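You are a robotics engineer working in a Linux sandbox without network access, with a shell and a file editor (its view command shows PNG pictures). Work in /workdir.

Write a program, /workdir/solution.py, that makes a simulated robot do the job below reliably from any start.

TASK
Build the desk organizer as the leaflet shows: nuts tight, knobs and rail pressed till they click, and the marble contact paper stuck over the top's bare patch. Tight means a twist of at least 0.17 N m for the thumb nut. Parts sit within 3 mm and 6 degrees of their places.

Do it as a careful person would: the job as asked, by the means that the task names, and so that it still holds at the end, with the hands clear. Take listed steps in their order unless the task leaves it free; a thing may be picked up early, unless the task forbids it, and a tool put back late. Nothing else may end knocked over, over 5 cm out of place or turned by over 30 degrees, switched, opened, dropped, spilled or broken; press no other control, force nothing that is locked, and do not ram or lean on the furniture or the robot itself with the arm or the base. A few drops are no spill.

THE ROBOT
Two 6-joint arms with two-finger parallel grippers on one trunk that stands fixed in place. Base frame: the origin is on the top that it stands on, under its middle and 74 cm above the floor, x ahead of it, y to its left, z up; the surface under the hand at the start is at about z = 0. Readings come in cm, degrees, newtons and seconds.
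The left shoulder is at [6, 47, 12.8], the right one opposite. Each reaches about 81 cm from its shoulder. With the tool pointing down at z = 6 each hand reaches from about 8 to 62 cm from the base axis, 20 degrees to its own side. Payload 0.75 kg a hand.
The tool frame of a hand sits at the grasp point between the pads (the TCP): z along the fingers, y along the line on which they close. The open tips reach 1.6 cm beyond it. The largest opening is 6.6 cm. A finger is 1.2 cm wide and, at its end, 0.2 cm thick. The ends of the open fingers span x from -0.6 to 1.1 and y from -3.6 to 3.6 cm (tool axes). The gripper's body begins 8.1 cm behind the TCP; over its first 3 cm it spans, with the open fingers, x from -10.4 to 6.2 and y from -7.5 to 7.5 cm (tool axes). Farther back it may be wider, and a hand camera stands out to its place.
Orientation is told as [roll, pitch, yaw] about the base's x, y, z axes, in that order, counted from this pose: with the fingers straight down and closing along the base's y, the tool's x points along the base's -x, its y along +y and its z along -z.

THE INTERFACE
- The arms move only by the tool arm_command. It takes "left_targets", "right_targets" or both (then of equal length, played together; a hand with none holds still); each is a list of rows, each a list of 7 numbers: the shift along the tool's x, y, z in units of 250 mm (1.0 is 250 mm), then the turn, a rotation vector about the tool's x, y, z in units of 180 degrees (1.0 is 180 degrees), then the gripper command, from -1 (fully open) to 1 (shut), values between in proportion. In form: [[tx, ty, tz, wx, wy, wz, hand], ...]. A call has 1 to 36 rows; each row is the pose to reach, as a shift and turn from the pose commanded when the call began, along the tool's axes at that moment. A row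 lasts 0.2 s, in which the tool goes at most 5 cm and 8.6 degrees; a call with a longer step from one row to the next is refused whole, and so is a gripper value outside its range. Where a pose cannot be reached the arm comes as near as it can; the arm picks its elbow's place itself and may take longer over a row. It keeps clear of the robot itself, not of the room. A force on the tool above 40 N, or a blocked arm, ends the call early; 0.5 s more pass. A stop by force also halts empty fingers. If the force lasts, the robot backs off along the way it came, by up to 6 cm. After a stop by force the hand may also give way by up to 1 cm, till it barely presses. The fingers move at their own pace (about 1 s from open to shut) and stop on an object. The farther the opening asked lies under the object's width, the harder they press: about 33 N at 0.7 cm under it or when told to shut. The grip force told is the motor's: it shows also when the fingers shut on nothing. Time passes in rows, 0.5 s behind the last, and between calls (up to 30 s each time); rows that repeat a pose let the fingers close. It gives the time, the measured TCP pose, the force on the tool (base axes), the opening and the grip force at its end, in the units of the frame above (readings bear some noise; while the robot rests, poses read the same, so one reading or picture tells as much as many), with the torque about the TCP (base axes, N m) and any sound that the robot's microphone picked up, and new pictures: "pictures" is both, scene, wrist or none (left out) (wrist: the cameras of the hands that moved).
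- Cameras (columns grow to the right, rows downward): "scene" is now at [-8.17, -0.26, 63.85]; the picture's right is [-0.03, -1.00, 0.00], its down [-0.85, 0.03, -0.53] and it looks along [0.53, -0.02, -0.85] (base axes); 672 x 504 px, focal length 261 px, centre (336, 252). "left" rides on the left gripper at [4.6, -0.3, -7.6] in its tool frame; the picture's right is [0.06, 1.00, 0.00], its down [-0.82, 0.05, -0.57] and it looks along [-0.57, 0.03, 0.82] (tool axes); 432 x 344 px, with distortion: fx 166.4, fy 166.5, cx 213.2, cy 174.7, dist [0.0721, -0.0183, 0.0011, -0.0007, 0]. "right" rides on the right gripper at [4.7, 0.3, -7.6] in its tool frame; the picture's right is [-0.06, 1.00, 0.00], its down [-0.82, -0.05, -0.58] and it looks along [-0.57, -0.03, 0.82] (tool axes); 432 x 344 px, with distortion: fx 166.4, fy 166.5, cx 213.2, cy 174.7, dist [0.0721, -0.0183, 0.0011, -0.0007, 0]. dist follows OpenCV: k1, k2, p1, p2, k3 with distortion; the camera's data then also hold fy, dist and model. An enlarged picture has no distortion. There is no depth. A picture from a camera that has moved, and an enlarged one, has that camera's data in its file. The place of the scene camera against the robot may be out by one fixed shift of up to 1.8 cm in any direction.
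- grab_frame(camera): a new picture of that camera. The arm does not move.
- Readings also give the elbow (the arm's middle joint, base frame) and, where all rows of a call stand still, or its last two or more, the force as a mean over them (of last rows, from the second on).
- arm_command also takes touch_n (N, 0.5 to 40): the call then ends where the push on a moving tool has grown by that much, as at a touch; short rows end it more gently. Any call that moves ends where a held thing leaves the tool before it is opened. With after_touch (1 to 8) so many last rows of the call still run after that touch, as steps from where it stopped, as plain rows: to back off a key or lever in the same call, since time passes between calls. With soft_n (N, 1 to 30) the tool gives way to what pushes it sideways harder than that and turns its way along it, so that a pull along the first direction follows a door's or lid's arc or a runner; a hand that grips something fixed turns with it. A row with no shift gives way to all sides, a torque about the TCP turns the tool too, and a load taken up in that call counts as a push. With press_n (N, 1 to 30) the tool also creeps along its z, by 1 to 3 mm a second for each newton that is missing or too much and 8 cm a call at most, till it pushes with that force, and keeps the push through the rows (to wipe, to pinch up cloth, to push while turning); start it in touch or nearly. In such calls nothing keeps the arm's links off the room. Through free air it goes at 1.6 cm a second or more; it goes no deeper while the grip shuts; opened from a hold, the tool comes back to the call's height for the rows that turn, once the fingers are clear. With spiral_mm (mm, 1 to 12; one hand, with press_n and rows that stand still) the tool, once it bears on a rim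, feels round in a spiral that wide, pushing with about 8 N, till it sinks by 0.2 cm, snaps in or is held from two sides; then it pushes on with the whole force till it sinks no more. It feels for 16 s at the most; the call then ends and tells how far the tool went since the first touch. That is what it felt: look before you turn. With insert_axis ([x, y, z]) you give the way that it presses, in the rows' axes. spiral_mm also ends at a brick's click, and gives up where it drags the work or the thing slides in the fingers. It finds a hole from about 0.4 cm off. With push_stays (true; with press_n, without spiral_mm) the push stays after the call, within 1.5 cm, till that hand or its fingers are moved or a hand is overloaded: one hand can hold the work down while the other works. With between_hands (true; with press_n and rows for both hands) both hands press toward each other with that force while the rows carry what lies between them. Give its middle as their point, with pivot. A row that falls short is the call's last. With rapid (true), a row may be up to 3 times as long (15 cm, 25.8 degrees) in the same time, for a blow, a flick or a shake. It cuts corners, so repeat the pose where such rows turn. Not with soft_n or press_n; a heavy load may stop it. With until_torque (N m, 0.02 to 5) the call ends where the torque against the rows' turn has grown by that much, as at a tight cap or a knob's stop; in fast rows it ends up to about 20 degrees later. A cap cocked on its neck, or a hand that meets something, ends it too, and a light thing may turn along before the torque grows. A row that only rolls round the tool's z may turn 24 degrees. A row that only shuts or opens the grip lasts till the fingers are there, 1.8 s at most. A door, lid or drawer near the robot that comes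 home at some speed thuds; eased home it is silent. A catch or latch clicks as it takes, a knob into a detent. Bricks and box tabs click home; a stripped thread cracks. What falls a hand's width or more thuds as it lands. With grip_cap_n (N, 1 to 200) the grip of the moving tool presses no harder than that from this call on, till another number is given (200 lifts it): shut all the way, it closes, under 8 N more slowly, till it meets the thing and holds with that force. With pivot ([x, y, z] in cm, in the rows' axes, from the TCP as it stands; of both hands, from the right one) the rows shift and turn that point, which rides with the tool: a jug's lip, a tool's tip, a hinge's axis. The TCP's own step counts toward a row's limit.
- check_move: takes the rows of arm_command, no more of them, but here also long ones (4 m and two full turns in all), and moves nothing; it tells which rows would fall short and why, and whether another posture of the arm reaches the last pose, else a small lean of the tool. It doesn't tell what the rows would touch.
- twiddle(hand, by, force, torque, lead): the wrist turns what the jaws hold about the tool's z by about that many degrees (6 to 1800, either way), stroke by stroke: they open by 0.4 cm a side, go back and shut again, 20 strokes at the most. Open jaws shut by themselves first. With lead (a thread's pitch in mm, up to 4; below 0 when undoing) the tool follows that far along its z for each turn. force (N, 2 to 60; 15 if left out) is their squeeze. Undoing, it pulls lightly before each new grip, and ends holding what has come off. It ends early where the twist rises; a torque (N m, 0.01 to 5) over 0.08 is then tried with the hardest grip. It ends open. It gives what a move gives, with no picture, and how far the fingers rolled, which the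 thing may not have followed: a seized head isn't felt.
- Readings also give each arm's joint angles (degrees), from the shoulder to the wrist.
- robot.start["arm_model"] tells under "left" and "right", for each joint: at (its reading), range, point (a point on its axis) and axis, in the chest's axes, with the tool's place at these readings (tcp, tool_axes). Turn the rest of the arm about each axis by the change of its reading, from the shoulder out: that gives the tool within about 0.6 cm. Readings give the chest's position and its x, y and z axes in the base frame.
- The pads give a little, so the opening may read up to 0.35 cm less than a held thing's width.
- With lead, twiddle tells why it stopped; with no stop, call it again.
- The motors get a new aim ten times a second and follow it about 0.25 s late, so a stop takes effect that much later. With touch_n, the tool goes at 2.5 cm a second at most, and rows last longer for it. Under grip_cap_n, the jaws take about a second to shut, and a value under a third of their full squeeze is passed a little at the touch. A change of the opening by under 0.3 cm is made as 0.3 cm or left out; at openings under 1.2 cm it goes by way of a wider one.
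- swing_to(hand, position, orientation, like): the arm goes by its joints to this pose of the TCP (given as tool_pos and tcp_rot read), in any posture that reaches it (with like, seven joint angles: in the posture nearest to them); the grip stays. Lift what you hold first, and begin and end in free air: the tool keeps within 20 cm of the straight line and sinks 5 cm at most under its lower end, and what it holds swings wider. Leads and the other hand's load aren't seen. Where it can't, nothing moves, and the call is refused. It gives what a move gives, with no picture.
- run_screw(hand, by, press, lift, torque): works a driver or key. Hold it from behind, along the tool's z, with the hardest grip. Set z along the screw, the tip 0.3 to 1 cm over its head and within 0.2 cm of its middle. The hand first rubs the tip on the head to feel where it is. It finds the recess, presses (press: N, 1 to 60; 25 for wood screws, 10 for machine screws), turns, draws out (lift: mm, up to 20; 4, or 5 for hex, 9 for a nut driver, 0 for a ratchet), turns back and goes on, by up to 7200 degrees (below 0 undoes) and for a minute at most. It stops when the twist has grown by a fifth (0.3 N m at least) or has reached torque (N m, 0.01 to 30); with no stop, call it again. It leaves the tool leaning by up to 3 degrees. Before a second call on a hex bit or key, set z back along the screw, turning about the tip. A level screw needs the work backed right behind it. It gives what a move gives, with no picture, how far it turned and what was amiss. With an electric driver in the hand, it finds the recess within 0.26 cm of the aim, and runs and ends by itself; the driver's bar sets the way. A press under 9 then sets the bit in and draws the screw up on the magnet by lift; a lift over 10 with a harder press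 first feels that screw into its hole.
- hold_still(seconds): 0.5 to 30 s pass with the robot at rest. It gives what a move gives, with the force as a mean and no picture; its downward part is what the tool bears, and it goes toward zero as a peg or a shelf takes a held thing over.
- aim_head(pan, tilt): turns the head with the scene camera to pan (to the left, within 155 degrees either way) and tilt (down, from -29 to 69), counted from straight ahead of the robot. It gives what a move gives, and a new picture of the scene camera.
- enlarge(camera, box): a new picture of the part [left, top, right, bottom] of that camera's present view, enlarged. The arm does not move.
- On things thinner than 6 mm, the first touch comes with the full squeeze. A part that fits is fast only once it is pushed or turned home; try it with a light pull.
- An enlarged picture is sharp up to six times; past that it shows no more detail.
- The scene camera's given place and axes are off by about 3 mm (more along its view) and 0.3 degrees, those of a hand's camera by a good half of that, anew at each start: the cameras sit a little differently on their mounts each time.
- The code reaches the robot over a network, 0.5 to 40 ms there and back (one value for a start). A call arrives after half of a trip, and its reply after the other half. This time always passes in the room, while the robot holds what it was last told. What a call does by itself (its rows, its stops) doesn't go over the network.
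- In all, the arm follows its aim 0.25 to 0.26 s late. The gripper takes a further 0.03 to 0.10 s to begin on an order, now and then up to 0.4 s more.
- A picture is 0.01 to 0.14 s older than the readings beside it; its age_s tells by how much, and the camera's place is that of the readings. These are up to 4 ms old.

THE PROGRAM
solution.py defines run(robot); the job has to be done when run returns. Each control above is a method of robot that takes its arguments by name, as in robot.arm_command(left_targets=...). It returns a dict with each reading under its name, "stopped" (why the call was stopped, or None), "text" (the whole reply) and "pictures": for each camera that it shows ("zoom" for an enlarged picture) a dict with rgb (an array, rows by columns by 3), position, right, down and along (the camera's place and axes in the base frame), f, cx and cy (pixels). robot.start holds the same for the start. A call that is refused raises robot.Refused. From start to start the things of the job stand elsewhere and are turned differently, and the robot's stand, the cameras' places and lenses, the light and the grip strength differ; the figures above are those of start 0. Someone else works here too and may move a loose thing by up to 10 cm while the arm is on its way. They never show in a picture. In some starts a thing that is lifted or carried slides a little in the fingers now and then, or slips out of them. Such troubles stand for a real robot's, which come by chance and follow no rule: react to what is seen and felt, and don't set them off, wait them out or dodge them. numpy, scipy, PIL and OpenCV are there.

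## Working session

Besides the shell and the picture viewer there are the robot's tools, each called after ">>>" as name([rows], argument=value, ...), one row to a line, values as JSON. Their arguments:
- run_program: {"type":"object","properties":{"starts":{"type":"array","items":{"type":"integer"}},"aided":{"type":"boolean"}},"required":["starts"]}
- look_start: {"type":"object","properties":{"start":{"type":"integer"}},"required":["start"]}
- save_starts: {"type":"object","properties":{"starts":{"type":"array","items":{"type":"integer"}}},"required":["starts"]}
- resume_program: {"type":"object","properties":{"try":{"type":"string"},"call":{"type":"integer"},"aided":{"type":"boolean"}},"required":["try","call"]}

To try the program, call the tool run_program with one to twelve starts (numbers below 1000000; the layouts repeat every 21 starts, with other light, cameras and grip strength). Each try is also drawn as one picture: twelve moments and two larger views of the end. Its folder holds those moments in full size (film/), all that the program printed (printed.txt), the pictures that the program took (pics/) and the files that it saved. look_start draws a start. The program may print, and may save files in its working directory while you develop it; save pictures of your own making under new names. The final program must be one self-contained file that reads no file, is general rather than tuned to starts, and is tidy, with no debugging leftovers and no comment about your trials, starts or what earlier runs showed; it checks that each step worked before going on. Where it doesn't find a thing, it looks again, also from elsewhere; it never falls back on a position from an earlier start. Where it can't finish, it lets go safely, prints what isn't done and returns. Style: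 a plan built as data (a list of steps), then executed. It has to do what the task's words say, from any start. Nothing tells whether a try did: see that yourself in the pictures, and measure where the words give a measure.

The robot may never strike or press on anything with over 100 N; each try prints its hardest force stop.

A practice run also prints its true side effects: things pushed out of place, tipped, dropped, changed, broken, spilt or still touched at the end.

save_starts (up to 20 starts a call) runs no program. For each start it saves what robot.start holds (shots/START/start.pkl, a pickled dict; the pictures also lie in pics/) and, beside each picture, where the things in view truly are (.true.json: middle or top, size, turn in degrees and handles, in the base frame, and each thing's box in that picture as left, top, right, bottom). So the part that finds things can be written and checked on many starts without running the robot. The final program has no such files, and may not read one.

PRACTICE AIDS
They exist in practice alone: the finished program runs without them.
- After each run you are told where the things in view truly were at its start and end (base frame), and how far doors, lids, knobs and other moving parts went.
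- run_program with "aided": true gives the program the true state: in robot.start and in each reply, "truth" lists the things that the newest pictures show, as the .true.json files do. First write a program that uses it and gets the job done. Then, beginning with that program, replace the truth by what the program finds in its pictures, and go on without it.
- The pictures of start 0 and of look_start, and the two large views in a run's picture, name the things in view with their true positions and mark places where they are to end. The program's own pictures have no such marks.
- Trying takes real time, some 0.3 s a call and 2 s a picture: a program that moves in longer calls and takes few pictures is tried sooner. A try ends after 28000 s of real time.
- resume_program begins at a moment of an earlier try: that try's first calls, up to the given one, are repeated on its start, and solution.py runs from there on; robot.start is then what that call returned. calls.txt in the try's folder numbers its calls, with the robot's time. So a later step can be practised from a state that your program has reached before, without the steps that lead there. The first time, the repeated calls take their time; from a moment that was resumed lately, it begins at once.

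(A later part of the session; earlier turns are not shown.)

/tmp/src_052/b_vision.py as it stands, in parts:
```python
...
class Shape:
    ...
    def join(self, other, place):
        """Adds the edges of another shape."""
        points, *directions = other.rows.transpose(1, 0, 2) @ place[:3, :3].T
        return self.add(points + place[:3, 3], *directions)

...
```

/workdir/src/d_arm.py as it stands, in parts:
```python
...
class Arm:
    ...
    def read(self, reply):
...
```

```bash
cd /workdir; cat src/e_survey.py; cat notes.sh; grep -n "STANCES = " -A3 /tmp/src_052/c_parts.py | cut -c1-200
```

```text
from e_shop import *


# ----------------------------------------------------------------------------
# Finding things on the desk.
# ----------------------------------------------------------------------------

# What there is, and how many of it, in the order in which it is looked for.
THINGS = {"leaflet": 1, "rack": 1, "upright": 3, "back": 1, "top": 1, "bag": 1, "block": 1, "drawer": 2,
          "stand": 1, "paper": 1, "short cup": 1, "tall cup": 1, "rail": 1, "nut": 2, "knob": 2}
FURNITURE = ("rack", "stand", "block", "leaflet", "bag")
HUES = COLOURS | {"base": green, "top": green, "short cup": blue, "rack": lambda log: np.maximum(green(log), brown(log))}


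def edge_maps(view):
    """For each of eight directions, how surely an edge runs that way at each pixel."""
    grey = view.log.mean(axis=2, keepdims=True)
    picture = cv2.GaussianBlur(0.58 * grey + 1.73 * (view.log - grey), (0, 0), 0.8)
    du, dv = (cv2.Sobel(picture, -1, *order, scale=1 / 8) for order in ((1, 0), (0, 1)))
    uu, uv, vv = (du * du).sum(2), (du * dv).sum(2), (dv * dv).sum(2)
    strength, twice = 255 * ramp(np.sqrt(uu + vv), 0.012, 0.05), np.arctan2(-2 * uv, vv - uu)
    return [np.uint8(strength * ramp(np.cos(twice - np.float32(k * np.pi / 4)), 0.6, 0.9)) for k in range(8)]


def unexplained(desk, view):
    """The pixels that lie neither on an arm nor on an edge of something known."""
    known = view.masked.copy()
    for part in desk.parts:
        sighting = Sighting(view, part.shape, lambda x: part.pose, blocks=desk.blocks(part))
        sighting.search(None, 0.0)
        for pixel in sighting.origins.round().astype(int).tolist():
            cv2.circle(known, pixel, 3, 1, -1)
    return known == 0


def guesses(desk, view, maps, kind, stance):
    """Where the outline of a thing in this stance runs along edges: a score, the spot in the line of sight, and the thing."""
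    shape, eye = SHAPES[kind], view.pose[:3, 3]
    step, middle = 2 * shape.spacing, apply(stance, shape.boxes[0][0][:3, 3])
    spots = np.array(np.meshgrid(np.arange(-3, 72, step), np.arange(-64, 72, step), middle[2])).reshape(3, -1).T
    spots = spots[view.holds(view.project(spots))]
    reach = int(0.5 * step * view.f / np.median(apply(inv(view.pose), spots)[:, 2]) + 0.5)
    colour = HUES.get(kind, plain)
    spots = spots[cv2.dilate(colour(view.log), np.ones((25, 25)))[tuple(view.project(spots).astype(int).T[::-1])] > 0.8]
    hue = cv2.dilate(shows(colour, view.log), np.ones((5, 5))) * unexplained(desk, view)
    disc = cv2.getStructuringElement(cv2.MORPH_ELLIPSE, (2 * reach + 1,) * 2)
    maps = np.array([cv2.blur(cv2.dilate(np.uint8(edges * hue), disc), disc.shape) for edges in maps])
    maps -= np.minimum(maps, np.roll(maps, 4, axis=0) // 2)
    maps[:, [0, -1]] = maps[:, :, [0, -1]] = 100
    spots = spots[~behind_boxes(spots + 0.2 * EZ, eye, desk.blocks(margin=0.4) + desk.fixtures)]
    if apply(stance, BULK[kind])[:, 2].min() > 0.6:
        racks = [box for rack in desk.of_kind("rack") for box in rack.shape.blocks(rack.pose, 0)]
        spots = spots[behind_boxes(spots - 20 * EZ, 1e4 * EZ, racks)]
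    radius = norm((apply(stance, BULK[kind]) - middle)[:, :2], axis=1).max()
    turns = spins(1 if looks_round(kind, stance) else 2 * int(np.pi * radius / step))
    cells, found = (spots / (12 if turns[1:] else 3)).round() @ [1000, 1, 0], []
    for cell, spin in itertools.product(np.unique(cells), turns):
        near = spots[cells == cell]
        centre = near.mean(axis=0)
        T = pose(centre) @ spin @ pose(-middle) @ stance
        points, tangents, _ = shape.outline(apply(inv(T), eye))
        # The leaflet faces the robot, and the brown box to the robot's right is the next table.
        if len(points) and (kind != "leaflet" or T[0, 1] > 0.8) and (kind != "bag" or T[1, 3] > 0):
            some = np.linspace(0, len(points) - 1, 60).astype(int)
            points, ahead = apply(T, points[some]), apply(T, (points + 0.01 * tangents)[some])
            ways = np.round(np.arctan2(*(view.project(ahead) - view.project(points)).T[::-1]) * 8 / np.pi).astype(int) % 8
            u, v = np.clip(view.project(points + (near - centre)[:, None]) + 0.5, 0, view.size - 1).astype(int).transpose(2, 0, 1)
            scores = maps[ways, v, u].mean(axis=1) / 255
            part = Part(kind, pose(near[scores.argmax()] - centre) @ T)
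            found.append((scores.max(), view.on_level(view.project(part.bulk(part.pose).mean(axis=0)), 2), part))
    return sorted(found, key=lambda option: -option[0])


def missing(desk, kind):
    return THINGS[kind] - len(desk.of_kind(kind))


def stances(desk, kind):
    """How a thing may be found, apart from where it is kept."""
    if kind == "paper" or kind in PANELS and kind not in desk.lost:
        return []
    return [*STANCES.get(kind, spins(1)), *FALLEN.get(kind, []) * (kind in desk.lost)]


def likeliest(desk, rivals, eyes, doubt):
    """Takes a closer look at a spot. Of the things that may be there, gives the one that is seen best, or none."""
    views = [desk.look(part.corners(), eye, 2.5) for part in rivals[:1] for eye in eyes]
    rivals = [part for part in rivals if desk.measure(views, {part: doubt}, 0.5 if part.kind in FURNITURE else FOUND)
              and part.count > len(part.shape.rows) / 8
              and all(gap(part.pose, other.pose)[0] > 1.5 for other in desk.loose(*SMALL, *PANELS))]
    return sorted(rivals, key=lambda part: part.count * part.shape.spacing * (part.support - 0.6))[-1:]


def search(desk, view, maps, eyes, kind):
    """The things of a kind that a view shows and that are not known yet, the surest first."""
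    alike = ("nut", "knob") if kind in ("nut", "knob") else [kind]
    options = sorted((option for other in alike for stance in stances(desk, other)
                      for option in guesses(desk, view, maps, other, stance)), key=lambda option: -option[0])
    found, solid = [], [DESK_TOP, *(box for part in desk.of_kind("rack", "stand") for box in part.shape.blocks(part.pose, 0))]
    for _ in range(6):
        if not options or options[0][0] < 0.25 or sum(part.support > 0.85 for part in found) >= missing(desk, kind):
            break
        rivals, (best, spot, _) = [], options[0]
        for score, middle, part in options:
            if score > 0.7 * best and norm(middle - spot) < 2.2 and all(
                    other.kind != part.kind or gap(other.pose, part.pose)[1] > 35 for other in rivals):
                rivals.append(part)
        rivals = [part for part in rivals if kind in (*FURNITURE, *PANELS) or distances(part.bulk(part.pose), *zip(*solid)).min() > -0.6]
        found += [part for part in likeliest(desk, rivals[:8], eyes, 2.5 * SHAPES[kind].spacing + 0.2)
                  if part.kind == kind and all(gap(part.pose, other.pose)[0] > 2 for other in found)]
        note('  tried', kind, float(best), spot, [(p.kind, round(p.support, 2)) for p in rivals[:6]])
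        options = [option for option in options if norm(option[1] - spot) >= 2.2]
    return sorted(found, key=lambda part: -part.support)


def hunt(desk, view, eyes, kinds):
    """Looks for what is missing of these kinds: where it is kept, then all over a view."""
    maps = edge_maps(view)
    for kind in kinds:
        for place in [holder.pose @ home for keeper, kept, home in HOMES if kept == kind for holder in desk.of_kind(keeper)]:
            if missing(desk, kind):
                desk.parts += likeliest(desk, [Part(kind, place)], eyes, 0.3 if kind in SMALL else 0.8)
        if missing(desk, kind):
            desk.parts += search(desk, view, maps, eyes, kind)[:missing(desk, kind)]


def find_base(desk, view):
    """Finds the base anew, with all that is on it."""
    rest, before = copy.copy(desk), desk.base.pose
    rest.parts = desk.loose(*THINGS)
    best = (FOUND, None)
    for (_, _, guess), spin in itertools.product(guesses(rest, view, edge_maps(view), "base", np.eye(4))[:5], spins(2)):
        desk.set_base(guess.pose @ spin)
        if best[0] < 0.9 and desk.measure([desk.look(desk.base.corners(), border=2.5)], {desk.base: 1.5}, best[0]):
            best = (desk.base.support, desk.base.pose)
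    desk.set_base(before if best[1] is None else best[1])
    if best[1] is None:
        raise Trouble("the base is not in sight")


def find(desk, kind):
    """Looks for missing parts of a kind with the scene camera, and then with the hands behind what is in its way."""
    desk.clear_view()
    hunt(desk, desk.overview(), [None], [kind])
    spots = np.array(list(itertools.product(range(-2, 67, 2), range(-60, 50, 2), [1.0])))
    screens = [desk.blocks(*desk.loose(*THINGS), margin=1)]
    screens += [part.shape.blocks(part.pose, 1) for part in desk.loose("stand", "drawer", "tall cup", "top", "rack", "block")]
    for screen in screens:
        hidden = spots[behind_boxes(spots, desk.scene_pose()[:3, 3], screen)]
        for arm in desk.nearest_arms(hidden) if len(hidden) else ():
            if missing(desk, kind) and not arm.held and desk.watch(arm, hidden, EZ, (50, 65, 85)):
                hunt(desk, desk.look(hidden, arm, 3), [arm], [kind])
                desk.retire(arm)
                break


def check_base(desk):
    if not desk.measure([desk.look(desk.base.corners(), border=2.5)], {desk.base: 1.0}, 0.72) and not desk.holder(desk.base):
        find_base(desk, desk.overview())


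def check_desk(desk):
    """Makes sure that the base and the loose parts are where they were, and looks for those that are not."""
    check_base(desk)
    quarters, gone = {}, {kind for kind in desk.lost if missing(desk, kind)}
    for part in desk.loose(*SMALL):
        if not desk.holder(part):
            quarters.setdefault((part.pose[0, 3] > 32, part.pose[1, 3] > -12), []).append(part)
    for parts in quarters.values():
        view = desk.look(np.concatenate([part.corners() for part in parts]), border=2.5)
        for part in parts:
            seen = copy.copy(part)
            desk.parts.remove(part)
            if desk.measure([view], {seen: 0.8}, 0.5) or seen.count < 40:
                desk.parts.append(part)
            else:
                gone.add(part.kind)
    if gone:
        note('gone', gone)
        desk.lost |= gone
        hunt(desk, desk.overview(), [None], [kind for kind in THINGS if kind in gone])
# notes.sh FROM TO RUN...
a=$1;b=$2;shift;shift
for d in "$@"; do echo == $d; awk -v a=$a -v b=$b 'BEGIN{k=a} /^####/{k=$2} k>=a&&k<=b' runs/$d/notes.txt | grep -vE '^cal|^errors|\[fit|^(left|right)_|^chest|^head|  measure|^ *~|^ *\^|^$|Traceback|devrun|step.skill|raise Tr|^ *File |return perform|step.bring|step.finish' | sed 's/  */ /g;s/\[ /[/g;s/ \]/]/g;s/\b0\./\./g' | cut -c1-170; done
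169:STANCES = {"drawer": [shift(z=4.85), shift(z=2.35) @ turn(EX, 90)], "rail": [shift(0, 2, 0.62) @ turn(EX, 95), np.eye(4)],
170-           "upright": [shift(z=2.8)], "back": [shift(z=2.8)], "top": [shift(z=5.8) @ turn(EX, 90)], "paper": [shift(z=3)]}
171-FALLEN = {"drawer": [shift(z=3.5) @ turn(EY, angle) for angle in (-90, 90)],
172-          "knob": [shift(0, 1.5, 0.44) @ turn(EX, 76), shift(z=2.6) @ TOOL_DOWN],
```

```bash
cd /workdir; sh notes.sh 2 7 055_start3 | cut -c1-170 | head -c 9000
```

```text
== 055_start3
#### 2 fit the left upright call 87 t 97.2 real 329 cpu 48
leg upright True left 1.49 1.25 [69.45 -8.07 133.77 1.06 52.86 -36.75] [60.32 20.36 94.9 -.4 63.46 -116.56] []
 gripped upright .7 [.03 -.08 -.09 -.37 -.07 -.2]
 seen [-.35 -.59 2.54 18.64 3.18 -.67]
 lined [.07 .06 .01 .11 .21 -.11]
 seen [-.14 -.53 1.43 18.37 3.98 -1.04]
 lined [-.01 -.1 -.03 .35 .41 .08]
 lined [-.01 . -.06 -.03 -.01 .12]
 way dipped [-.46 -.33 -.27]
 way [-.28 .04 -.09]
 way [-.27 .08 -.1]
 way [-.27 .21 -.23]
 way [.06 .17 -.24]
 way [.61 .12 -.23]
 way [.62 .06 .01]
 way [.61 .06 .04]
 way [.4 .11 .05]
 seen [.4 -.14 .03 -.2 -1.33 -.27]
 down [.46 .17 .14] [.46 .12 -.08]
 sits upright [.68 -.01 .49] .98
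 sits2 upright [.43 -.27 2.36] .87
 TRUE upright [-39.3 -10.74 3.6] yaw -18 tilt 0 [.8, 6.4]
 TRUE upright [-11.01 -.12 4.4] yaw -90 tilt 0 [1.6, 7.2]
 TRUE upright [-31.91 -8.29 3.6] yaw -18 tilt 0 [.8, 6.4]
#### 3 fit the middle upright call 136 t 166.7 real 425 cpu 53
leg upright True left .12 .0 [46.94 -12.79 138.6 1.16 53.16 -59.38] [61.44 36.41 67.86 -.39 74.45 64.53] []
 gripped upright .7 [-.08 .08 .14 -.24 -.2 -.39]
 seen [-.22 -.59 2.44 17.14 3.36 -1.35]
 lined [-. -.05 -.07 -.25 .23 .21]
 seen [-.23 -.62 1.31 17.3 4.24 -.45]
 lined [.15 -.06 -.12 -.95 -.13 -.17]
 lined [.05 .11 .05 -.74 .07 -.55]
 way dipped [-.4 -.31 -.17]
 way [-.37 .06 -.39]
 way [-.37 .07 -.4]
 way [-.44 .24 -.47]
 way [.06 .18 -.44]
 way [.09 .16 -.48]
 way [.11 .15 -.6]
 way [.11 .13 -.58]
 way [.1 .12 -.56]
 seen [-.02 -.08 -.04 -.37 -.26 -.27]
 down [-. .12 -.02] [-. .08 -.06]
 sits upright [.01 -.01 1.02] .95
 TRUE upright [-39.3 -10.74 3.6] yaw -18 tilt 0 [.8, 6.4]
 TRUE upright [-11.01 -.22 4.4] yaw -90 tilt 0 [1.6, 7.2]
 TRUE upright [-3.42 -.38 3.8] yaw 90 tilt 0 [1.0, 6.6]
#### 4 fit the right upright call 179 t 219.6 real 501 cpu 57
leg upright True left 1.95 1.69 [66.75 -7.39 139.88 -19.04 70.77 -29.08] [77.96 45.8 56.56 -31.12 72.94 -91.31] []
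 gripped upright .7 [.06 .01 .11 .08 .2 .09]
 seen [-.03 .72 2.36 -17.19 3.62 .33]
 lined [-.04 .05 -.04 .1 .44 -.16]
 seen [-.28 .63 1.38 -17.72 4.33 .24]
 lined [.04 .01 -.08 .1 -.34 -.16]
 lined [-.13 -.03 .04 .12 -.13 .17]
 way dipped [-.57 -.29 -.16]
 way [-.52 . -.43]
 way [-.52 -. -.44]
 way [-.31 .13 -.32]
 way [.04 .04 -.41]
 way [.16 -.01 -.38]
 way [.17 -.01 -.53]
 way [.16 -.01 -.58]
 way [.15 -.01 -.57]
 seen [.04 .06 -.04 .21 -.11 -.47]
 down [.05 .03 -.03] [.05 .11 -.05]
 sits upright [.14 -.18 .77] .91
 TRUE upright [4.59 -.36 3.8] yaw -90 tilt 0 [1.0, 6.6]
 TRUE upright [-11.01 -.22 4.4] yaw -90 tilt 0 [1.6, 7.2]
 TRUE upright [-3.42 -.38 3.8] yaw 90 tilt 0 [1.0, 6.6]
#### 5 fit the back panel call 219 t 271.3 real 573 cpu 60
leg back True left 1.44 .0 [49.32 -2.47 126.68 .74 54.69 -56.53] [54.12 33.72 71.98 -.41 73. 147.54] []
 gripped back .3 [.07 -.1 .05 .2 .04 -.08]
 seen [.44 -.79 2.94 17.45 -3.08 .58]
 lined [.05 -.05 -.05 -.04 -.1 -.27]
 seen [.25 -.71 1.57 17.81 -4.05 .25]
 lined [-.09 -.02 -.04 .33 -.32 .02]
 lined [-.08 -.04 -.02 .12 -.19 -.23]
 way dipped [-.38 -.22 -.27]
 way [-.35 .1 -.3]
 way [-.35 .1 -.31]
 way [-.63 .11 -.86]
 way [.1 .19 -.6]
 way [.53 .05 -.7]
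 way [.48 .02 -.73]
 way [.34 -.03 -.67]
 way [.13 .06 -.72]
 seen [-.34 -.02 .32 -.27 2.63 -.5]
 down [.46 -.04 .71] [.48 .11 -.06]
 way [-.14 -.22 .24]
 way [-.36 -.1 -.42]
 way [-.33 -.04 -.66]
 way [-.27 -.03 -.65]
 seen [.19 -.1 .11 -.05 -.91 -.07]
 down [-.23 .09 -.02] [-.23 .11 .24]
 sits back [.09 -.15 2.92] .98
 TRUE back [-3.34 4.98 3.8] yaw -180 tilt 0 [1.0, 6.6]
#### 6 lay the top on call 265 t 327.5 real 642 cpu 64
leg top True left 3.34 1.0 [11.35 -2.74 127.14 48.27 68.14 -117.1] [34.48 50.09 71.18 79.11 90.87 -38.39] []
 gripped top .74 [.04 .02 .08 .17 -.19 .31]
 seen [-.05 -. 2.71 8.45 .15 .14]
 lined [.05 . -.04 -.12 .12 -.1]
 seen [.05 .04 2.06 7.87 .12 -.08]
 lined [.05 .03 -.04 -.13 .11 -.08]
 seen [-.05 .02 1.09 9.34 .18 -.03]
 studs [array([-.05, .03, 1.12]), array([-.05, .02, 1.06])]
 sits top [.11 .18 1.31] .99
 TRUE top [-3.41 -.02 7.2] yaw 0 tilt 1 [6.5, 7.8]
reach top left .07 [60.79 26.35 79.18 -1.2 61.21 5.06] []
 sits top [.15 .14 1.2] .99
 TRUE top [-3.4 .08 7.2] yaw 0 tilt 1 [6.5, 7.8]
#### 7 start the left nut call 305 t 383.5 real 714 cpu 70
leg nut False right 4.69 .0 [40.2 33.86 80.54 -2.12 68.52 -3.95] [78.2 32.3 83.44 -2.16 67.25 4.07] []
 gripped nut 2.37 [.11 -.01 .21 .15 .64 .1]
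leg nut True left 1.69 .0 [79.66 32.14 83.57 -.36 63.05 5.22] [55.08 16.65 93.4 -.39 68.66 -.94] []
 gripped nut 2.37 [.16 .06 .3 -.59 .37 .18]
 seen [.04 .24 1.91 .06 .45 -.11]
 lined [-.14 .06 .05 -.33 .05 -.01]
 seen [-.15 .1 1.24 -.35 -.12 -.03]
 lined [-.1 .03 .01 -.55 -.43 -.14]
 feel [-.02 . .74]
 feel [-.14 -.02 .59]
 feel [-.14 -.02 .59]
 feel [-.14 -.02 .59]
 bite left 155.26 .13 .17 2.37 [-.05 .1 .02] 
 bite left -32.21 .13 .21 2.37 [.1 -.06 .12] 
 sits nut [.09 .22 .08] .79
 TRUE nut [18.15 15.77 1.1] yaw 85 tilt 0 [.0, 2.1]
 TRUE nut [-13.52 -.09 8.7] yaw -173 tilt 0 [7.6, 9.7]
```

```bash
cd /workdir; cat > /tmp/st.py <<'E'
import re,glob,sys
for d in sorted(glob.glob('runs/05[2-5]_*')):
    try: L=open(d+'/notes.txt').read().split('\n')
    except: continue
    k=0;out=[]
    for i,l in enumerate(L):
        if l.startswith('####'): k=int(l.split()[1])
        if 2<=k<=5:
            n=lambda s:[float(x) for x in re.findall(r'-?\d+\.?\d*',s)]
            if l.strip().startswith('way'): w=n(l)
            if l.strip().startswith('down'): v=n(l); out.append(f"{k}:w{w[2]:.2f} x{v[0]:.2f} z{max(v[2],v[5]):.2f}")
            if l.strip().startswith('sits'): v=n(l.replace('sits2','')); out.append(f"S{v[0]:.2f},{v[1]:.2f}")
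    print(d[5:].replace('_start',' '),' '.join(out).replace('0.','.'))
E
python3 /tmp/st.py | head -c 6000
```

```text
052 0 2:w-.70 x.04 z-.02 S.00,-.03 3:w-.70 x.03 z.05 S.01,-.04 4:w-.70 x.06 z.13 S.18,-.21 5:w-1.10 x.20 z-.01 S.19,-.21
052 1 2:w-.70 x.05 z-.01 S.01,-.08 3:w-.70 x.10 z.09 S.12,-.22 4:w-.70 x.10 z.16 S.10,-.27 5:w-1.10 x.04 z.07 S.27,-.17
052 10 2:w-.70 x-.01 z.02 S.03,-.16 3:w-.70 x-.01 z-.04 S.04,-.04 4:w-.70 x.08 z.05 S.03,-.04 5:w-1.10 x.22 z-.02 S.11,-.16
052 15 2:w-.70 x.07 z-.06 S.10,-.16 3:w-.70 x-.06 z.01 S.05,-.05 4:w-.70 x.02 z.41 4:w-.70 x-.02 z.07 S.01,-.15 5:w-1.10 x-.05 z.18 S.05,-.16
052 16 
052 17 2:w-.70 x-.03 z.02 S.07,-.22 3:w-.70 x.06 z.04 S.18,-.25 4:w-.70 x.04 z.06 S.10,-.22 5:w-1.10 x.02 z.10 S.62,-.27 S.36,-.06 5:w-1.10 x.54 z.05 S.25,-.13
052 18 2:w-.70 x.05 z.01 S.05,-.02 3:w-.70 x.03 z.05 S.05,-.16 4:w-.70 x.07 z.10 S.08,-.21 5:w-1.10 x.21 z.01 S.11,-.16
052 2 2:w-.70 x-.03 z.03 S.05,-.19 3:w-.70 x.04 z.23 S.04,-.03 4:w-.70 x.06 z-.01 S.03,-.05 5:w-1.10 x.09 z.09 S.10,-.13
052 3 2:w-.70 x-.04 z-.02 S.01,-.15 3:w-.70 x-.03 z.20 S.02,-.02 4:w-.70 x.02 z.22 S.09,-.17 5:w-1.10 x.42 z.65 5:w-1.10 x.59 z.69
052 4 2:w-.70 x-.03 z.09 S.08,-.30 3:w-.70 x.05 z.18 S.06,-.25 4:w-.70 x.02 z.08 S.05,-.27 5:w-1.10 x.38 z-.01 S.03,-.11
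052 5 2:w-.70 x.04 z.01 S.09,-.23 3:w-.70 x.03 z-.00 S.08,-.23 4:w-.70 x.10 z-.01 S.02,-.22 5:w-1.10 x.05 z.06 S.42,-.08
052 9 2:w-.70 x.01 z-.05 S.01,-.16 3:w-.70 x-.02 z.02 S.08,-.17 4:w-.70 x.08 z.16 S.08,-.14 5:w-1.10 x-.02 z.06 S.40,-.14
053 10 
055 16 2:w-.59 x-.01 z.02 S.15,-.14 3:w-.54 x-.05 z-.03 S.18,-.12 4:w-.53 x.01 z-.00 S.15,-.48 5:w-.96 x.28 z-.03 S.08,-.09
055 18 2:w-.58 x.06 z.05 S.02,-.15 3:w-.51 x.02 z.06 S.05,-.16 4:w-.56 x.03 z-.01 S.08,-.03 5:w-1.01 x.18 z-.04 S.14,-.11
055 2 2:w-.63 x-.06 z-.02 S.05,-.18 3:w-.53 x.01 z.01 S.06,-.03 4:w-.51 x.04 z.00 S.05,-.04 5:w-.99 x.57 z.04 S.58,.02 S.34,.01
055 27 2:w.17 x.54 z.12 S.91,.05 S.65,.03 2:w-.55 x-.04 z.16 S.01,-.14 3:w-.48 x.02 z.09 S.03,-.01 4:w-.56 x.07 z.02 S.10,-.16 5:w-.99 x.38 z.19 S.21,-.15
055 28 2:w-.48 x.01 z.08 S.05,-.17 3:w-.57 x.07 z-.03 S.05,-.01 4:w-.09 x.12 z.45 4:w-.58 x-.01 z.09 S.13,-.17 5:w-.92 x.21 z-.02 S.11,-.14
055 3 2:w.05 x.46 z.14 S.68,-.01 S.43,-.27 3:w-.56 x-.00 z-.02 S.01,-.01 4:w-.57 x.05 z-.03 S.14,-.18 5:w-.72 x.46 z.71 5:w-.65 x-.23 z.24 S.09,-.15
055 31 2:w-.56 x-.02 z.03 S.04,-.16 3:w-.50 x.01 z.05 S.04,-.02 4:w-.46 x.08 z.06 S.11,-.14 5:w-.90 x.29 z-.01 S.44,-.17
055 33 2:w-.58 x-.04 z.13 S.04,-.12 3:w-.55 x.02 z.00 S.09,-.13 4:w-.57 x.05 z-.02 S.00,-.02 5:w-.93 x.54 z.07 S.58,-.16 S.48,.08 5:w-.92 x.10 z.10 S.17,-.09
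055 34 2:w-.55 x-.02 z-.01 S.06,-.17 3:w-.60 x.00 z-.00 S.06,-.05 4:w-.47 x.04 z.10 S.03,-.05 5:w-.22 x.53 z.54 5:w-.68 x.51 z.69 5:w-.83 x.01 z.04 S.01,-.04 S.05,.05
055 35 2:w-.42 x-.01 z.36 2:w-.64 x-.02 z.03 S.01,-.14 3:w-.55 x.02 z.05 S.07,-.04 4:w-.38 x.07 z.19 S.10,-.15 5:w-.69 x.82 z.59 5:w-.66 x.03 z.18 S.09,-.16
055 40 2:w-.59 x-.03 z-.00 S.03,-.15 3:w-.59 x.01 z.00 S.06,-.03 4:w-.56 x.06 z-.00 S.07,-.04
055 5 2:w-.47 x.04 z.08 S.04,-.09 3:w-.45 x-.02 z.11 S.08,-.03 4:w-.45 x.04 z.13 S.05,-.16 5:w-.87 x.02 z.17 S.48,-.13 S.38,-.05
```

```bash
cd /workdir; sh notes.sh 2 9 055_start34 | grep -vE '^ (way|lined|seen|feel|bite)' | cut -c1-150 | head -c 6000; cat runs/055_start34/printed.txt | cut -c1-150 | head -20
```

```text
== 055_start34
#### 2 fit the left upright call 84 t 108.2 real 406 cpu 78
leg upright True left 1.53 1.25 [42.88 3.47 119.97 .84 55.35 -57.83] [61.79 12.84 106.37 -.9 59.4 -119.59] []
 gripped upright .68 [-.04 .07 .1 -.05 .05 .34]
 down [-.02 -.11 -.01] [-.02 -.13 -.03]
 sits upright [.06 -.17 .93] .95
 TRUE upright [-38.56 3.23 3.6] yaw -7 tilt 0 [.8, 6.4]
 TRUE upright [-11.49 -.5 3.8] yaw -90 tilt 0 [1.0, 6.6]
 TRUE upright [-31.83 7.05 3.6] yaw -7 tilt 0 [.8, 6.4]
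#### 3 fit the middle upright call 123 t 180.2 real 487 cpu 83
leg upright True left .15 .0 [25.63 3.98 119.4 .59 55.79 -75.09] [63.05 28.25 81.87 -.88 68.48 60.98] []
 gripped upright .68 [-.04 .01 .01 .14 -.01 -.18]
 down [. .1 -.] [. .09 -.03]
 sits upright [.06 -.05 1.15] .93
 TRUE upright [-38.66 3.33 3.6] yaw -7 tilt 0 [.8, 6.4]
 TRUE upright [-11.39 -.5 3.8] yaw -90 tilt 0 [1.0, 6.6]
 TRUE upright [-3.39 -.46 3.8] yaw 90 tilt 0 [1.0, 6.6]
#### 4 fit the right upright call 166 t 230.1 real 558 cpu 87
leg upright True left 1.55 1.25 [21.28 -5.66 131.11 -.04 53.21 -78.96] [70.05 40.83 59.8 -.88 77.99 -111.92] []
 gripped upright .68 [-.06 .01 .18 .23 .19 .39]
 arm.play(path, np.interp(rooms, [1.5, 4.5], [8, 24]), rest)
 reply = self.send(aims[first:first + 36], **options)
d_arm.Trouble: injected slip
 TRUE upright [-40.08 -1.7 2.8] yaw -26 tilt 180 [.0, 5.6]
 TRUE upright [-11.39 -.5 3.8] yaw -90 tilt 0 [1.0, 6.6]
 TRUE upright [-3.39 -.46 3.8] yaw 90 tilt 0 [1.0, 6.6]
gone {'upright'}
 tried upright .76 [27.44 42.14 2.] [('upright', .96), ('upright', .96)]
leg upright True left 1.61 1.25 [20.83 -15.93 143.37 -.28 51.2 82.04] [69.46 41.36 58.83 -.88 78.43 67.49] []
 gripped upright .68 [.15 -.03 .14 -.17 .26 .19]
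 down [.04 .01 .1] [.04 -.02 .07]
 sits upright [.03 -.05 1.3] .96
 TRUE upright [4.7 -.4 3.8] yaw -90 tilt 180 [1.0, 6.6]
 TRUE upright [-11.4 -.4 3.8] yaw -90 tilt 0 [1.0, 6.6]
 TRUE upright [-3.3 -.4 3.8] yaw 90 tilt 0 [1.0, 6.6]
#### 5 fit the back panel call 237 t 304.5 real 661 cpu 98
leg back True left 1.22 .0 [29.72 12.63 106.54 -.46 59.48 -69.83] [55.06 26.1 84.87 -.88 67.63 143.5] []
 gripped back .28 [-.06 -.02 .15 -.08 .05 -.08]
 down [.53 .23 .54] [.53 .33 .42]
 TRUE back [-2.9 5.2 4.4] yaw 179 tilt 2 [1.6, 7.2]
 down [.51 -.22 .69] [.53 -.1 -.01]
 down [.01 -.04 -.07] [.01 -.13 .04]
 sits back [.01 -.04 8.73] .74
 sits2 back [.05 .05 1.89] .92
 TRUE back [-3.3 4.9 3.8] yaw -180 tilt 0 [1.0, 6.6]
#### 6 lay the top on call 315 t 391.0 real 775 cpu 104
leg top True left 2.69 .44 [7.9 13.19 99.05 31.03 69.35 -102.76] [36.2 53.97 61.85 69.47 105.27 -37.38] []
 gripped top .74 [-.02 .06 -.01 .48 -. .47]
 arm.move(*(move @ T for move in stop.way), speed=6)
 return self.play(path, speed, exact=True, **options)
 raise (OutOfReach if "short" in reply["stopped"] else Trouble)(f"the {self.name} arm was stopped: {reply['stopped']}")
d_arm.Trouble: the left arm was stopped: stopped in row 4 (left hand): the held thing left the tool; the commanded pose is now the measured one
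 TRUE top [-30.2 16.6 6.6] yaw -8 tilt 90 [.8, 12.4]
gone {'top'}
leg top True left 4.05 .92 [12.75 13.54 99.18 31.49 66.63 80.74] [39.23 58.49 52.8 72.17 104.05 148.] []
 gripped top .74 [.07 -.07 -.03 -.42 -.17 .12]
 studs [array([.09, .02, 1.16]), array([.07, .2 , 1.88])]
 studs [array([-.04, .09, .94]), array([-.04, .05, .92])]
 sits top [.14 .78 .43] .99
 TRUE top [-3.5 . 7.8] yaw 0 tilt 0 [7.4, 8.2]
reach top left .0 [62.1 27.11 77.19 -.87 74.32 .91] []
 sits top [.07 -.05 .18] .99
 TRUE top [-3.5 -.1 7.] yaw 0 tilt 0 [6.6, 7.4]
#### 7 start the left nut call 406 t 482.1 real 911 cpu 113
leg nut False right 3.81 .0 [52.75 12.47 115.6 3.56 50.88 -3.9] [79.08 31.09 84.71 3.53 63.17 -7.56] []
 gripped nut 2.36 [.1 .01 .24 .62 -.12 -.03]
leg nut True left .79 .0 [80.56 31.32 84.81 -.87 62.51 -10.7] [55.87 9.86 103.18 -.86 65.57 -5.29] []
 gripped nut 2.36 [.09 .02 .22 -.09 .1 -.57]
 arm.move(*(move @ T for move in stop.way), speed=6)
 return self.play(path, speed, exact=True, **options)
 raise (OutOfReach if "short" in reply["stopped"] else Trouble)(f"the {self.name} arm was stopped: {reply['stopped']}")
d_arm.Trouble: the left arm was stopped: stopped in row 4 (left hand): the held thing left the tool; the commanded pose is now the measured one
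 TRUE nut [1.1 -14. 1.1] yaw -45 tilt 0 [.0, 2.1]
 TRUE nut [37.5 -7.2 1.1] yaw 111 tilt 0 [.0, 2.1]
gone {'nut'}
 tried nut .98 [13.83 .2 2.] [('nut', .89), ('nut', .78)]
leg nut True left .78 .0 [80.55 30.78 85.76 -.87 62.1 34.29] [55.87 9.86 103.19 -.86 65.57 9.71] []
 gripped nut 2.33 [.09 .05 .28 -.44 -.05 -.26]
 sits nut [.06 .32 1.99] .8
 TRUE nut [-13.6 . 8.6] yaw 179 tilt 0 [7.6, 9.7]
 TRUE nut [37.5 -7.1 1.1] yaw 111 tilt 0 [.0, 2.1]
#### 8 start the right nut call 552 t 659.3 real 1159 cpu 129
leg nut True right 3.01 .0 [34.92 -16.98 151.42 3.59 44.52 -21.75] [61.01 24.69 80.24 3.56 74.04 3.92] []
 gripped nut 2.33 [.06 -.05 .09 .1 .17 -.01]
 sits nut [.01 .23 1.41] .62
 TRUE nut [-13.6 -.1 8.6] yaw 179 tilt 0 [7.6, 9.7]
 TRUE nut [6.8 . 8.6] yaw -27 tilt 0 [7.5, 9.6]
#### 9 tighten the nuts call 643 t 768.1 real 1328 cpu 134
reach nut left .17 [56.25 10.03 102.58 -.87 66.01 -5.01] []
reach nut right .15 [61.01 24.1 80.84 3.56 74.02 4.35] []
 TRUE nut [-13.6 -.06 8.4] yaw 63 tilt 0 [7.4, 9.5]
 TRUE nut [6.8 -.02 8.6] yaw -109 tilt 0 [7.5, 9.6]
fit the right upright FAILED injected slip call 178
lay the top on FAILED the left arm was stopped: stopped in row 4 (left hand): the held thing left the tool; the commanded pose is no call 327
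start the left nut FAILED the left arm was stopped: stopped in row 4 (left hand): the held thing left the tool; the commanded pose is no call 436
press the rail in FAILED the rail is not where it was call 876
press the rail in FAILED the rail is not where it was call 918
press the rail in FAILED the rail is not where it was call 960
press the rail in FAILED the rail is not where it was call 1003
press the rail in FAILED the rail is not where it was call 1041
press the rail in FAILED no rail is in sight and within reach call 1114
press the rail in FAILED no rail is in sight and within reach call 1170
NOT DONE 11 press the rail in
saved end call 1173 t 1367.4
real 2424 cpu 285
```

```bash
cd /workdir; sh notes.sh 7 10 055_start34 | grep -E 'bite|####|TRUE|feel' | cut -c1-150 | head -c 4000; ls runs/055_start34 runs/055_start34/snap | head -60 | tr '\n' ' '; cat dev/boot.py | head -120
```

```text
#### 7 start the left nut call 406 t 482.1 real 911 cpu 113
 TRUE nut [1.1 -14. 1.1] yaw -45 tilt 0 [.0, 2.1]
 TRUE nut [37.5 -7.2 1.1] yaw 111 tilt 0 [.0, 2.1]
 feel [.04 .02 .98]
 feel [-.11 .06 .8]
 feel [.1 .14 .76]
 feel [.15 .03 .63]
 TRUE nut [-13.6 . 8.6] yaw 179 tilt 0 [7.6, 9.7]
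 TRUE nut [37.5 -7.1 1.1] yaw 111 tilt 0 [.0, 2.1]
#### 8 start the right nut call 552 t 659.3 real 1159 cpu 129
 feel [-.04 -.01 .72]
 feel [-.09 -.06 .58]
 feel [-.09 -.06 .58]
 feel [-.09 -.06 .58]
 TRUE nut [-13.6 -.1 8.6] yaw 179 tilt 0 [7.6, 9.7]
 TRUE nut [6.8 . 8.6] yaw -27 tilt 0 [7.5, 9.6]
#### 9 tighten the nuts call 643 t 768.1 real 1328 cpu 134
 bite left -121.33 .13 .35 2.36 [.13 .03 .17] 
 bite left -50.29 .13 .4 2.36 [.09 -. .07] 
 bite left -139.58 .13 .19 2.36 [-.01 .09 -.06] 
 bite left 126.41 .13 .24 2.36 [-.01 -.01 -.14] 
 bite left -121.59 .13 .37 2.36 [-.03 .04 -.14] 
 bite left -50.82 .13 .36 2.39 [.05 .02 -.01] 
 bite left -140.11 .13 .4 2.39 [-.03 .11 .05] 
 bite right -80.42 .13 .12 2.17 [-.2 .04 -.43] 
 bite right -32.44 .13 .35 2.36 [-.02 .11 .04] 
 bite right -140.1 .13 .33 2.36 [.19 .11 -.02] 
 bite right -50.43 .13 .32 2.36 [-.01 . -.03] 
 bite right -139.95 .13 .34 2.39 [.05 -.01 -.01] 
 bite right -50.54 .13 .32 2.36 [-. -. .05] 
 bite right -139.97 .13 .3 2.36 [.17 .08 .02] 
 TRUE nut [-13.6 -.06 8.4] yaw 63 tilt 0 [7.4, 9.5]
 TRUE nut [6.8 -.02 8.6] yaw -109 tilt 0 [7.5, 9.6]
#### 10 stick the paper over the patch call 775 t 924.9 real 1644 cpu 136
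 TRUE paper [-3.92 -.93 8.7] yaw 0 tilt 5 [7.4, 10.0]
 TRUE paper [-3.41 -.74 7.5] yaw 0 tilt 0 [7.4, 7.6]
runs/055_start34: calls.txt end.pkl film film.png fits log.txt notes.txt pics printed.txt rec s0.pkl s1.pkl s10.pkl s11.pkl s2.pkl s3.pkl s4.pkl s5.pkl s6.pkl s7.pkl s8.pkl s9.pkl snap solution.py  runs/055_start34/snap: 110_fail.pkl 110_fail.png 177_fail.pkl 177_fail.png 225_fail.pkl 225_fail.png 333_fail.pkl 333_fail.png 374_fail.pkl 374_fail.png 408_fail.pkl 408_fail.png 441_fail.pkl 441_fail.png 468_fail.pkl 468_fail.png 504_fail.pkl 504_fail.png 535_fail.pkl 535_fail.png import sys,pickle,os,time,traceback
sys.path.insert(0,'/workdir/dev')
from util import *
import e_shop
START=int(os.getcwd().split('start')[-1].split('_')[0]) if 'start' in os.getcwd() else -1
KIND={'organizer base':'base','short upright':'upright','back panel':'back','top panel':'top','little drawer':'drawer','tall cup':'tall cup','short cup':'short cup','marble contact paper':'paper','thumb nut':'nut','drawer knob':'knob','brass rail':'rail'}
class Proxy:
    def __init__(s,robot,n=0):
        s.r=robot;s.start=robot.start;s.Refused=robot.Refused;s.n=n;s.truth='truth' in robot.start;s.f=open('log.txt','a');s.t=0
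    def __getattr__(s,name):
        def call(**k):
            brief={a:(len(b) if 'targets' in a else np.round(b,1).tolist() if isinstance(b,list) else b) for a,b in k.items()}
            try: r=getattr(s.r,name)(**k)
            except s.Refused as e:
                s.f.write(f'   REFUSED {name} {brief} {e}\n');s.f.flush();raise
            s.n+=1;s.last=r;s.t=r.get('time_s',s.t)
            if r.get('truth'): s.truth=r['truth']
            extra=[l for l in r['text'].splitlines() if not l.startswith(('left_','right_','chest','head pan','time_s')) and 'pics/' not in l] if name!='enlarge' else ''
            s.f.write(f"{s.n} t{s.t} {name} {brief} {r['stopped'] or ''} {' | '.join(extra)[:400]}\n");s.f.flush()
            return r
        return call
def from_truth(desk,truth):
    for t in truth:
        k=KIND.get(t['name'])
        if not k: continue
        x,y,z=t['centre'];yaw=t['yaw'];foot=t['foot_top_z'][0]
        P=flat_pose(x,y,yaw,z if k in('upright','back','top','paper') else 4.85 if k=='drawer' else foot)
        if k=='rail' and t['tilt']>45: P=flat_pose(x,y,yaw)@STANCES['rail'][0]
        if k=='top': desk.parts.append(Part('rack',flat_pose(x,y,yaw)));P=P@turn(EX,90)
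        if k=='paper': desk.parts.append(Part('stand',P@shift(0,1.75,-6)))
        desk.parts.append(Part(k,P))
        if k=='base': desk.base=desk.parts[-1]
def save(desk,name):
    r=desk.robot
    for o in (desk,*desk.arms): o.robot=None
    pickle.dump((r.n,desk),open(name+'.pkl','wb'))
    for o in (desk,*desk.arms): o.robot=r
    print('saved',name,'call',r.n,'t',r.t)
def load(robot,fn):
    n,desk=pickle.load(open(fn,'rb'));r=Proxy(robot,n)
    desk.left.partner,desk.right.partner=desk.right,desk.left
    if not hasattr(desk,'greys'): desk.greys={'scene':[],'left':[],'right':[]}
    for a in desk.arms:
        if a.hold is not None:
            for hs in [*HOLDS.values(),*FIRST_HOLDS.values()]:
                for h in hs:
                    if np.allclose(h.tool,a.hold.tool) and h.width==a.hold.width: a.hold=h
    for o in (desk,*desk.arms): o.robot=r
    return desk
def boot(robot,cached=True):
    robot=Proxy(robot);desk=Desk(robot)
    for a in desk.arms: a.swing(Arm.REST)
    desk.scene=robot.aim_head(pan=0,tilt=55)['pictures']['scene']
    from_truth(desk,robot.truth)
    fn=f'/workdir/cache/cal{START}.pkl'
    if cached and os.path.exists(fn):
        desk.left.errors,desk.right.errors,desk.scene_errors=pickle.load(open(fn,'rb'))
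        for a in desk.arms: a.tool=a.tool_at(a.q)
    else:
        keep=[p.pose.copy() for p in desk.parts]
        desk.calibrate()
        print('base',desk.base.pose[:2,3],yaw_of(desk.base.pose),'true',keep[0][:2,3],yaw_of(keep[0]))
        for p,k in zip(desk.parts[1:],keep[1:]): p.pose=k
        pickle.dump((desk.left.errors,desk.right.errors,desk.scene_errors),open(fn,'wb'))
    return desk
def truth(desk,*kinds,rel=True):
    tr=desk.robot.grab_frame(camera='scene')['truth']
    B=[t for t in tr if t['name']=='organizer base'];B=flat_pose(*B[0]['centre'][:2],B[0]['yaw']) if B and rel else np.eye(4)
    for t in tr:
        if KIND.get(t['name'],'-') in kinds: print('  TRUE',KIND[t['name']],np.round(apply(inv(B),t['centre']),2),'yaw',round(wrap(t['yaw']-yaw_of(B))),'tilt',t['tilt'],t['foot_top_z'])
COUNT=[0]
def show(ss,x):
    os.makedirs('fits',exist_ok=True)
    vs=[]
    for s in ss:
        if not any(s.view is v for v in vs): vs.append(s.view)
    for v in vs:
        COUNT[0]+=1;cv2.imwrite(f'fits/{COUNT[0]:03d}.jpg',label(draw([s for s in ss if s.view is v],x,1.5 if v.size[0]<500 else 1),str(COUNT[0])))
e_shop.SHOW=show
def record(desk,views,doubts):
    os.makedirs('rec',exist_ok=True);r=desk.robot
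    for o in (desk,*desk.arms): o.robot=None
    keep=desk.scene,desk.lenses;desk.scene=desk.lenses=None
    for v in views: v._log=None
    pickle.dump((desk,views,doubts),open(f'rec/{COUNT[0]+1:03d}.pkl','wb'))
    desk.scene,desk.lenses=keep
    for o in (desk,*desk.arms): o.robot=r
    note('  [fit %d call %d]'%(COUNT[0]+1,r.n))
e_shop.RECORD=record
import builtins
def quiet(*words):
    with open('notes.txt','a') as f: print(*(np.round(w,2) if isinstance(w,(np.ndarray,float)) else w for w in words),file=f)
if START>=0:
    for m in list(sys.modules.values()):
        if getattr(m,'note',None) is e_shop.note and m is not e_shop: m.note=quiet
    e_shop.note=note=quiet
def snap(desk,pts,eyes,name,border=2):
    os.makedirs('snap',exist_ok=True)
    for e in eyes:
        v=desk.look(pts,e,border);COUNT[0]+=1
        cv2.imwrite(f'snap/{COUNT[0]:03d}_{name}.png',v.rgb[...,::-1]);pickle.dump(v,open(f'snap/{COUNT[0]:03d}_{name}.pkl','wb'))
def show_truth(desk,*kinds,rel=True):
    import io,contextlib
    b=io.StringIO()
    if not desk.robot.truth: return
    with contextlib.redirect_stdout(b): truth(desk,*kinds,rel=rel)
    note(b.getvalue().rstrip())
```

```bash
cd /workdir; cat > /tmp/st2.py <<'E'
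import re,glob,sys
n=lambda s:[float(x) for x in re.findall(r'-?\d+\.?\d*',s)]
for d in sorted(glob.glob('runs/05[0-5]_*')):
    try: L=open(d+'/notes.txt').read().split('\n')
    except: continue
    k=0;out={7:[],8:[],9:[]}
    for i,l in enumerate(L):
        if l.startswith('####'): k=int(l.split()[1])
        if k in(7,8,9):
            if 'TRUE nut' in l and k>7: out[k].append(l[l.rindex('['):].replace(' ',''))
            if l.strip().startswith('bite'): v=n(l); out[k].append(l.split()[1][0]+str(round(v[2]*100)))
    if out[9]: print(d[5:].replace('_start',' '),*(' '.join(out[k])+' |' for k in out))
E
python3 /tmp/st2.py | head -c 6000
```

```text
052 0  | [7.6,9.7] [7.5,9.6] | l39 l29 l33 l29 l30 l32 r16 r12 r12 r20 r45 r39 r34 r35 r33 [7.4,9.5] [7.4,9.5] |
052 1  | [7.5,9.6] [7.6,9.7] | l27 l39 l32 l37 l46 l50 r12 r16 r14 r17 r15 r24 r31 r36 r39 r39 r36 [7.4,9.5] [7.4,9.5] |
052 15  | [7.5,9.6] [7.6,9.7] | l33 l35 l29 l33 l35 l37 r19 r17 r24 r48 r49 r58 r45 r50 [7.4,9.5] [7.4,9.5] |
052 17  | [7.6,9.7] [7.5,9.6] | l31 l35 l28 l37 l33 l21 r12 r15 r16 r16 r22 r26 r36 r44 r40 r32 [7.4,9.5] [7.4,9.5] |
052 18  | [7.6,9.7] [7.5,9.6] | l33 l35 l35 l37 l33 l33 r13 r14 r19 r17 r17 r44 r44 r43 r45 r39 r35 [7.4,9.5] [7.4,9.5] |
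052 2  | [7.6,9.7] [7.5,9.6] | l36 l38 l39 l29 l28 l35 r13 r12 r18 r17 r23 r24 r26 r24 r21 r24 [7.4,9.5] [7.4,9.5] [7.4,9.5] [7.4,9.5] |
052 4  | [7.5,9.6] [7.6,9.7] | l20 l34 l34 l23 l30 l25 r15 r12 r12 r18 r18 r24 r18 r33 r23 r26 r23 r29 [7.4,9.5] [7.4,9.5] |
052 5  | [7.5,9.6] [7.6,9.7] | l34 l30 l34 l31 l33 l32 r14 r15 r24 r22 r33 r35 r33 r31 [7.4,9.5] [7.4,9.5] |
052 9  | [7.6,9.7] [0.0,2.1] [7.6,9.7] [7.5,9.6] | l33 l25 l23 l22 l27 l40 [7.4,9.5] [7.4,9.5] r15 r18 r18 r19 r29 r23 r27 r43 r46 r29 [7.4,9.5] [7.4,9.5] |
055 16  | [7.5,9.6] [7.6,9.7] | l25 l21 l24 l20 l22 l22 r15 r13 r13 r20 r16 r25 r25 r26 r24 r32 [7.4,9.5] [7.4,9.5] |
055 18  | [7.6,9.7] [7.5,9.6] | l36 l30 l38 l19 l24 l28 l33 r12 r12 r13 r13 r18 r17 r22 r28 r23 r41 r37 r40 [7.4,9.5] [7.4,9.5] |
055 2  | [7.6,9.7] [7.5,9.6] | l37 l40 l42 l40 l37 l45 r13 r16 r22 r36 r32 r31 r32 r35 [7.4,9.5] [7.4,9.5] |
055 27  | [7.5,9.6] [7.6,9.7] | l28 l43 l35 l29 l34 l30 r13 r16 r17 r18 r24 r29 r30 r28 r19 r24 r21 [7.4,9.5] [7.4,9.5] |
055 28  | [7.6,9.7] [7.5,9.6] | l33 l24 l24 l26 l31 l38 r12 r13 r18 r22 r30 r29 r29 r28 r22 [7.4,9.5] [7.4,9.5] |
055 3 l17 l21 | [7.5,9.6] [7.7,9.8] | l32 l34 l30 l30 l30 l32 r21 r33 r29 r20 r24 r21 [7.4,9.5] [7.7,9.8] |
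055 31  | [7.5,9.6] [7.6,9.7] | l37 l25 l19 l24 l31 l22 l18 l23 r13 r19 r24 r20 r19 r21 r24 r19 r21 r22 [7.4,9.5] [7.4,9.5] |
055 33  | [7.5,9.6] [7.6,9.7] | l26 l47 l28 l36 l31 l27 r12 r15 r20 r30 r22 r26 r20 r25 [7.4,9.5] [7.4,9.5] |
055 34  | [7.6,9.7] [7.5,9.6] | l35 l40 l19 l24 l37 l36 l40 r12 r35 r33 r32 r34 r32 r30 [7.4,9.5] [7.5,9.6] |
055 35  | [7.5,9.6] [7.6,9.7] | l39 l30 l40 l24 l27 l27 r18 r14 r19 r21 r24 r21 r27 r26 r25 [7.4,9.5] [7.4,9.5] |
055 5  | [7.5,9.6] [7.6,9.7] | l42 l16 l30 l29 l29 l30 l25 r14 r14 r19 r18 r16 r36 r31 r31 r29 r31 r30 [7.4,9.5] [7.4,9.5] |
```

```bash
cd /workdir; ls runs/055_start34/film; tail -c 600 runs/055_start34/log.txt; ls runs/055_start34/pics | tail -5; ls runs/055_start34/pics/*true* 2>/dev/null | tail -3
```

```text
00_0s.png
01_67s.png
02_155s.png
03_230s.png
04_391s.png
05_522s.png
06_695s.png
07_853s.png
08_1043s.png
09_1148s.png
10_1368s.png
11_1368s.png
t joints allow a turn about the tool's z of: [170.0, -170.0]
1167 t1361.3 arm_command {'right_targets': 28}  right joints allow a turn about the tool's z of: [320.0, -20.0]
1168 t1361.3 enlarge {'camera': 'right', 'box': [130, 30, 314, 176]}  
1169 t1361.3 enlarge {'camera': 'right', 'box': [0, 193, 91, 266]}  
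1170 t1367.4 arm_command {'right_targets': 27}  right joints allow a turn about the tool's z of: [170.0, -170.0]
1171 t1367.4 enlarge {'camera': 'scene', 'box': [244, 216, 420, 348]}  
1172 t1367.4 grab_frame {'camera': 'scene'}  taken
1173 t1367.4 grab_frame {'camera': 'scene'}  taken
997_zoom.png
998_zoom.json
998_zoom.png
999_zoom.json
999_zoom.png
```

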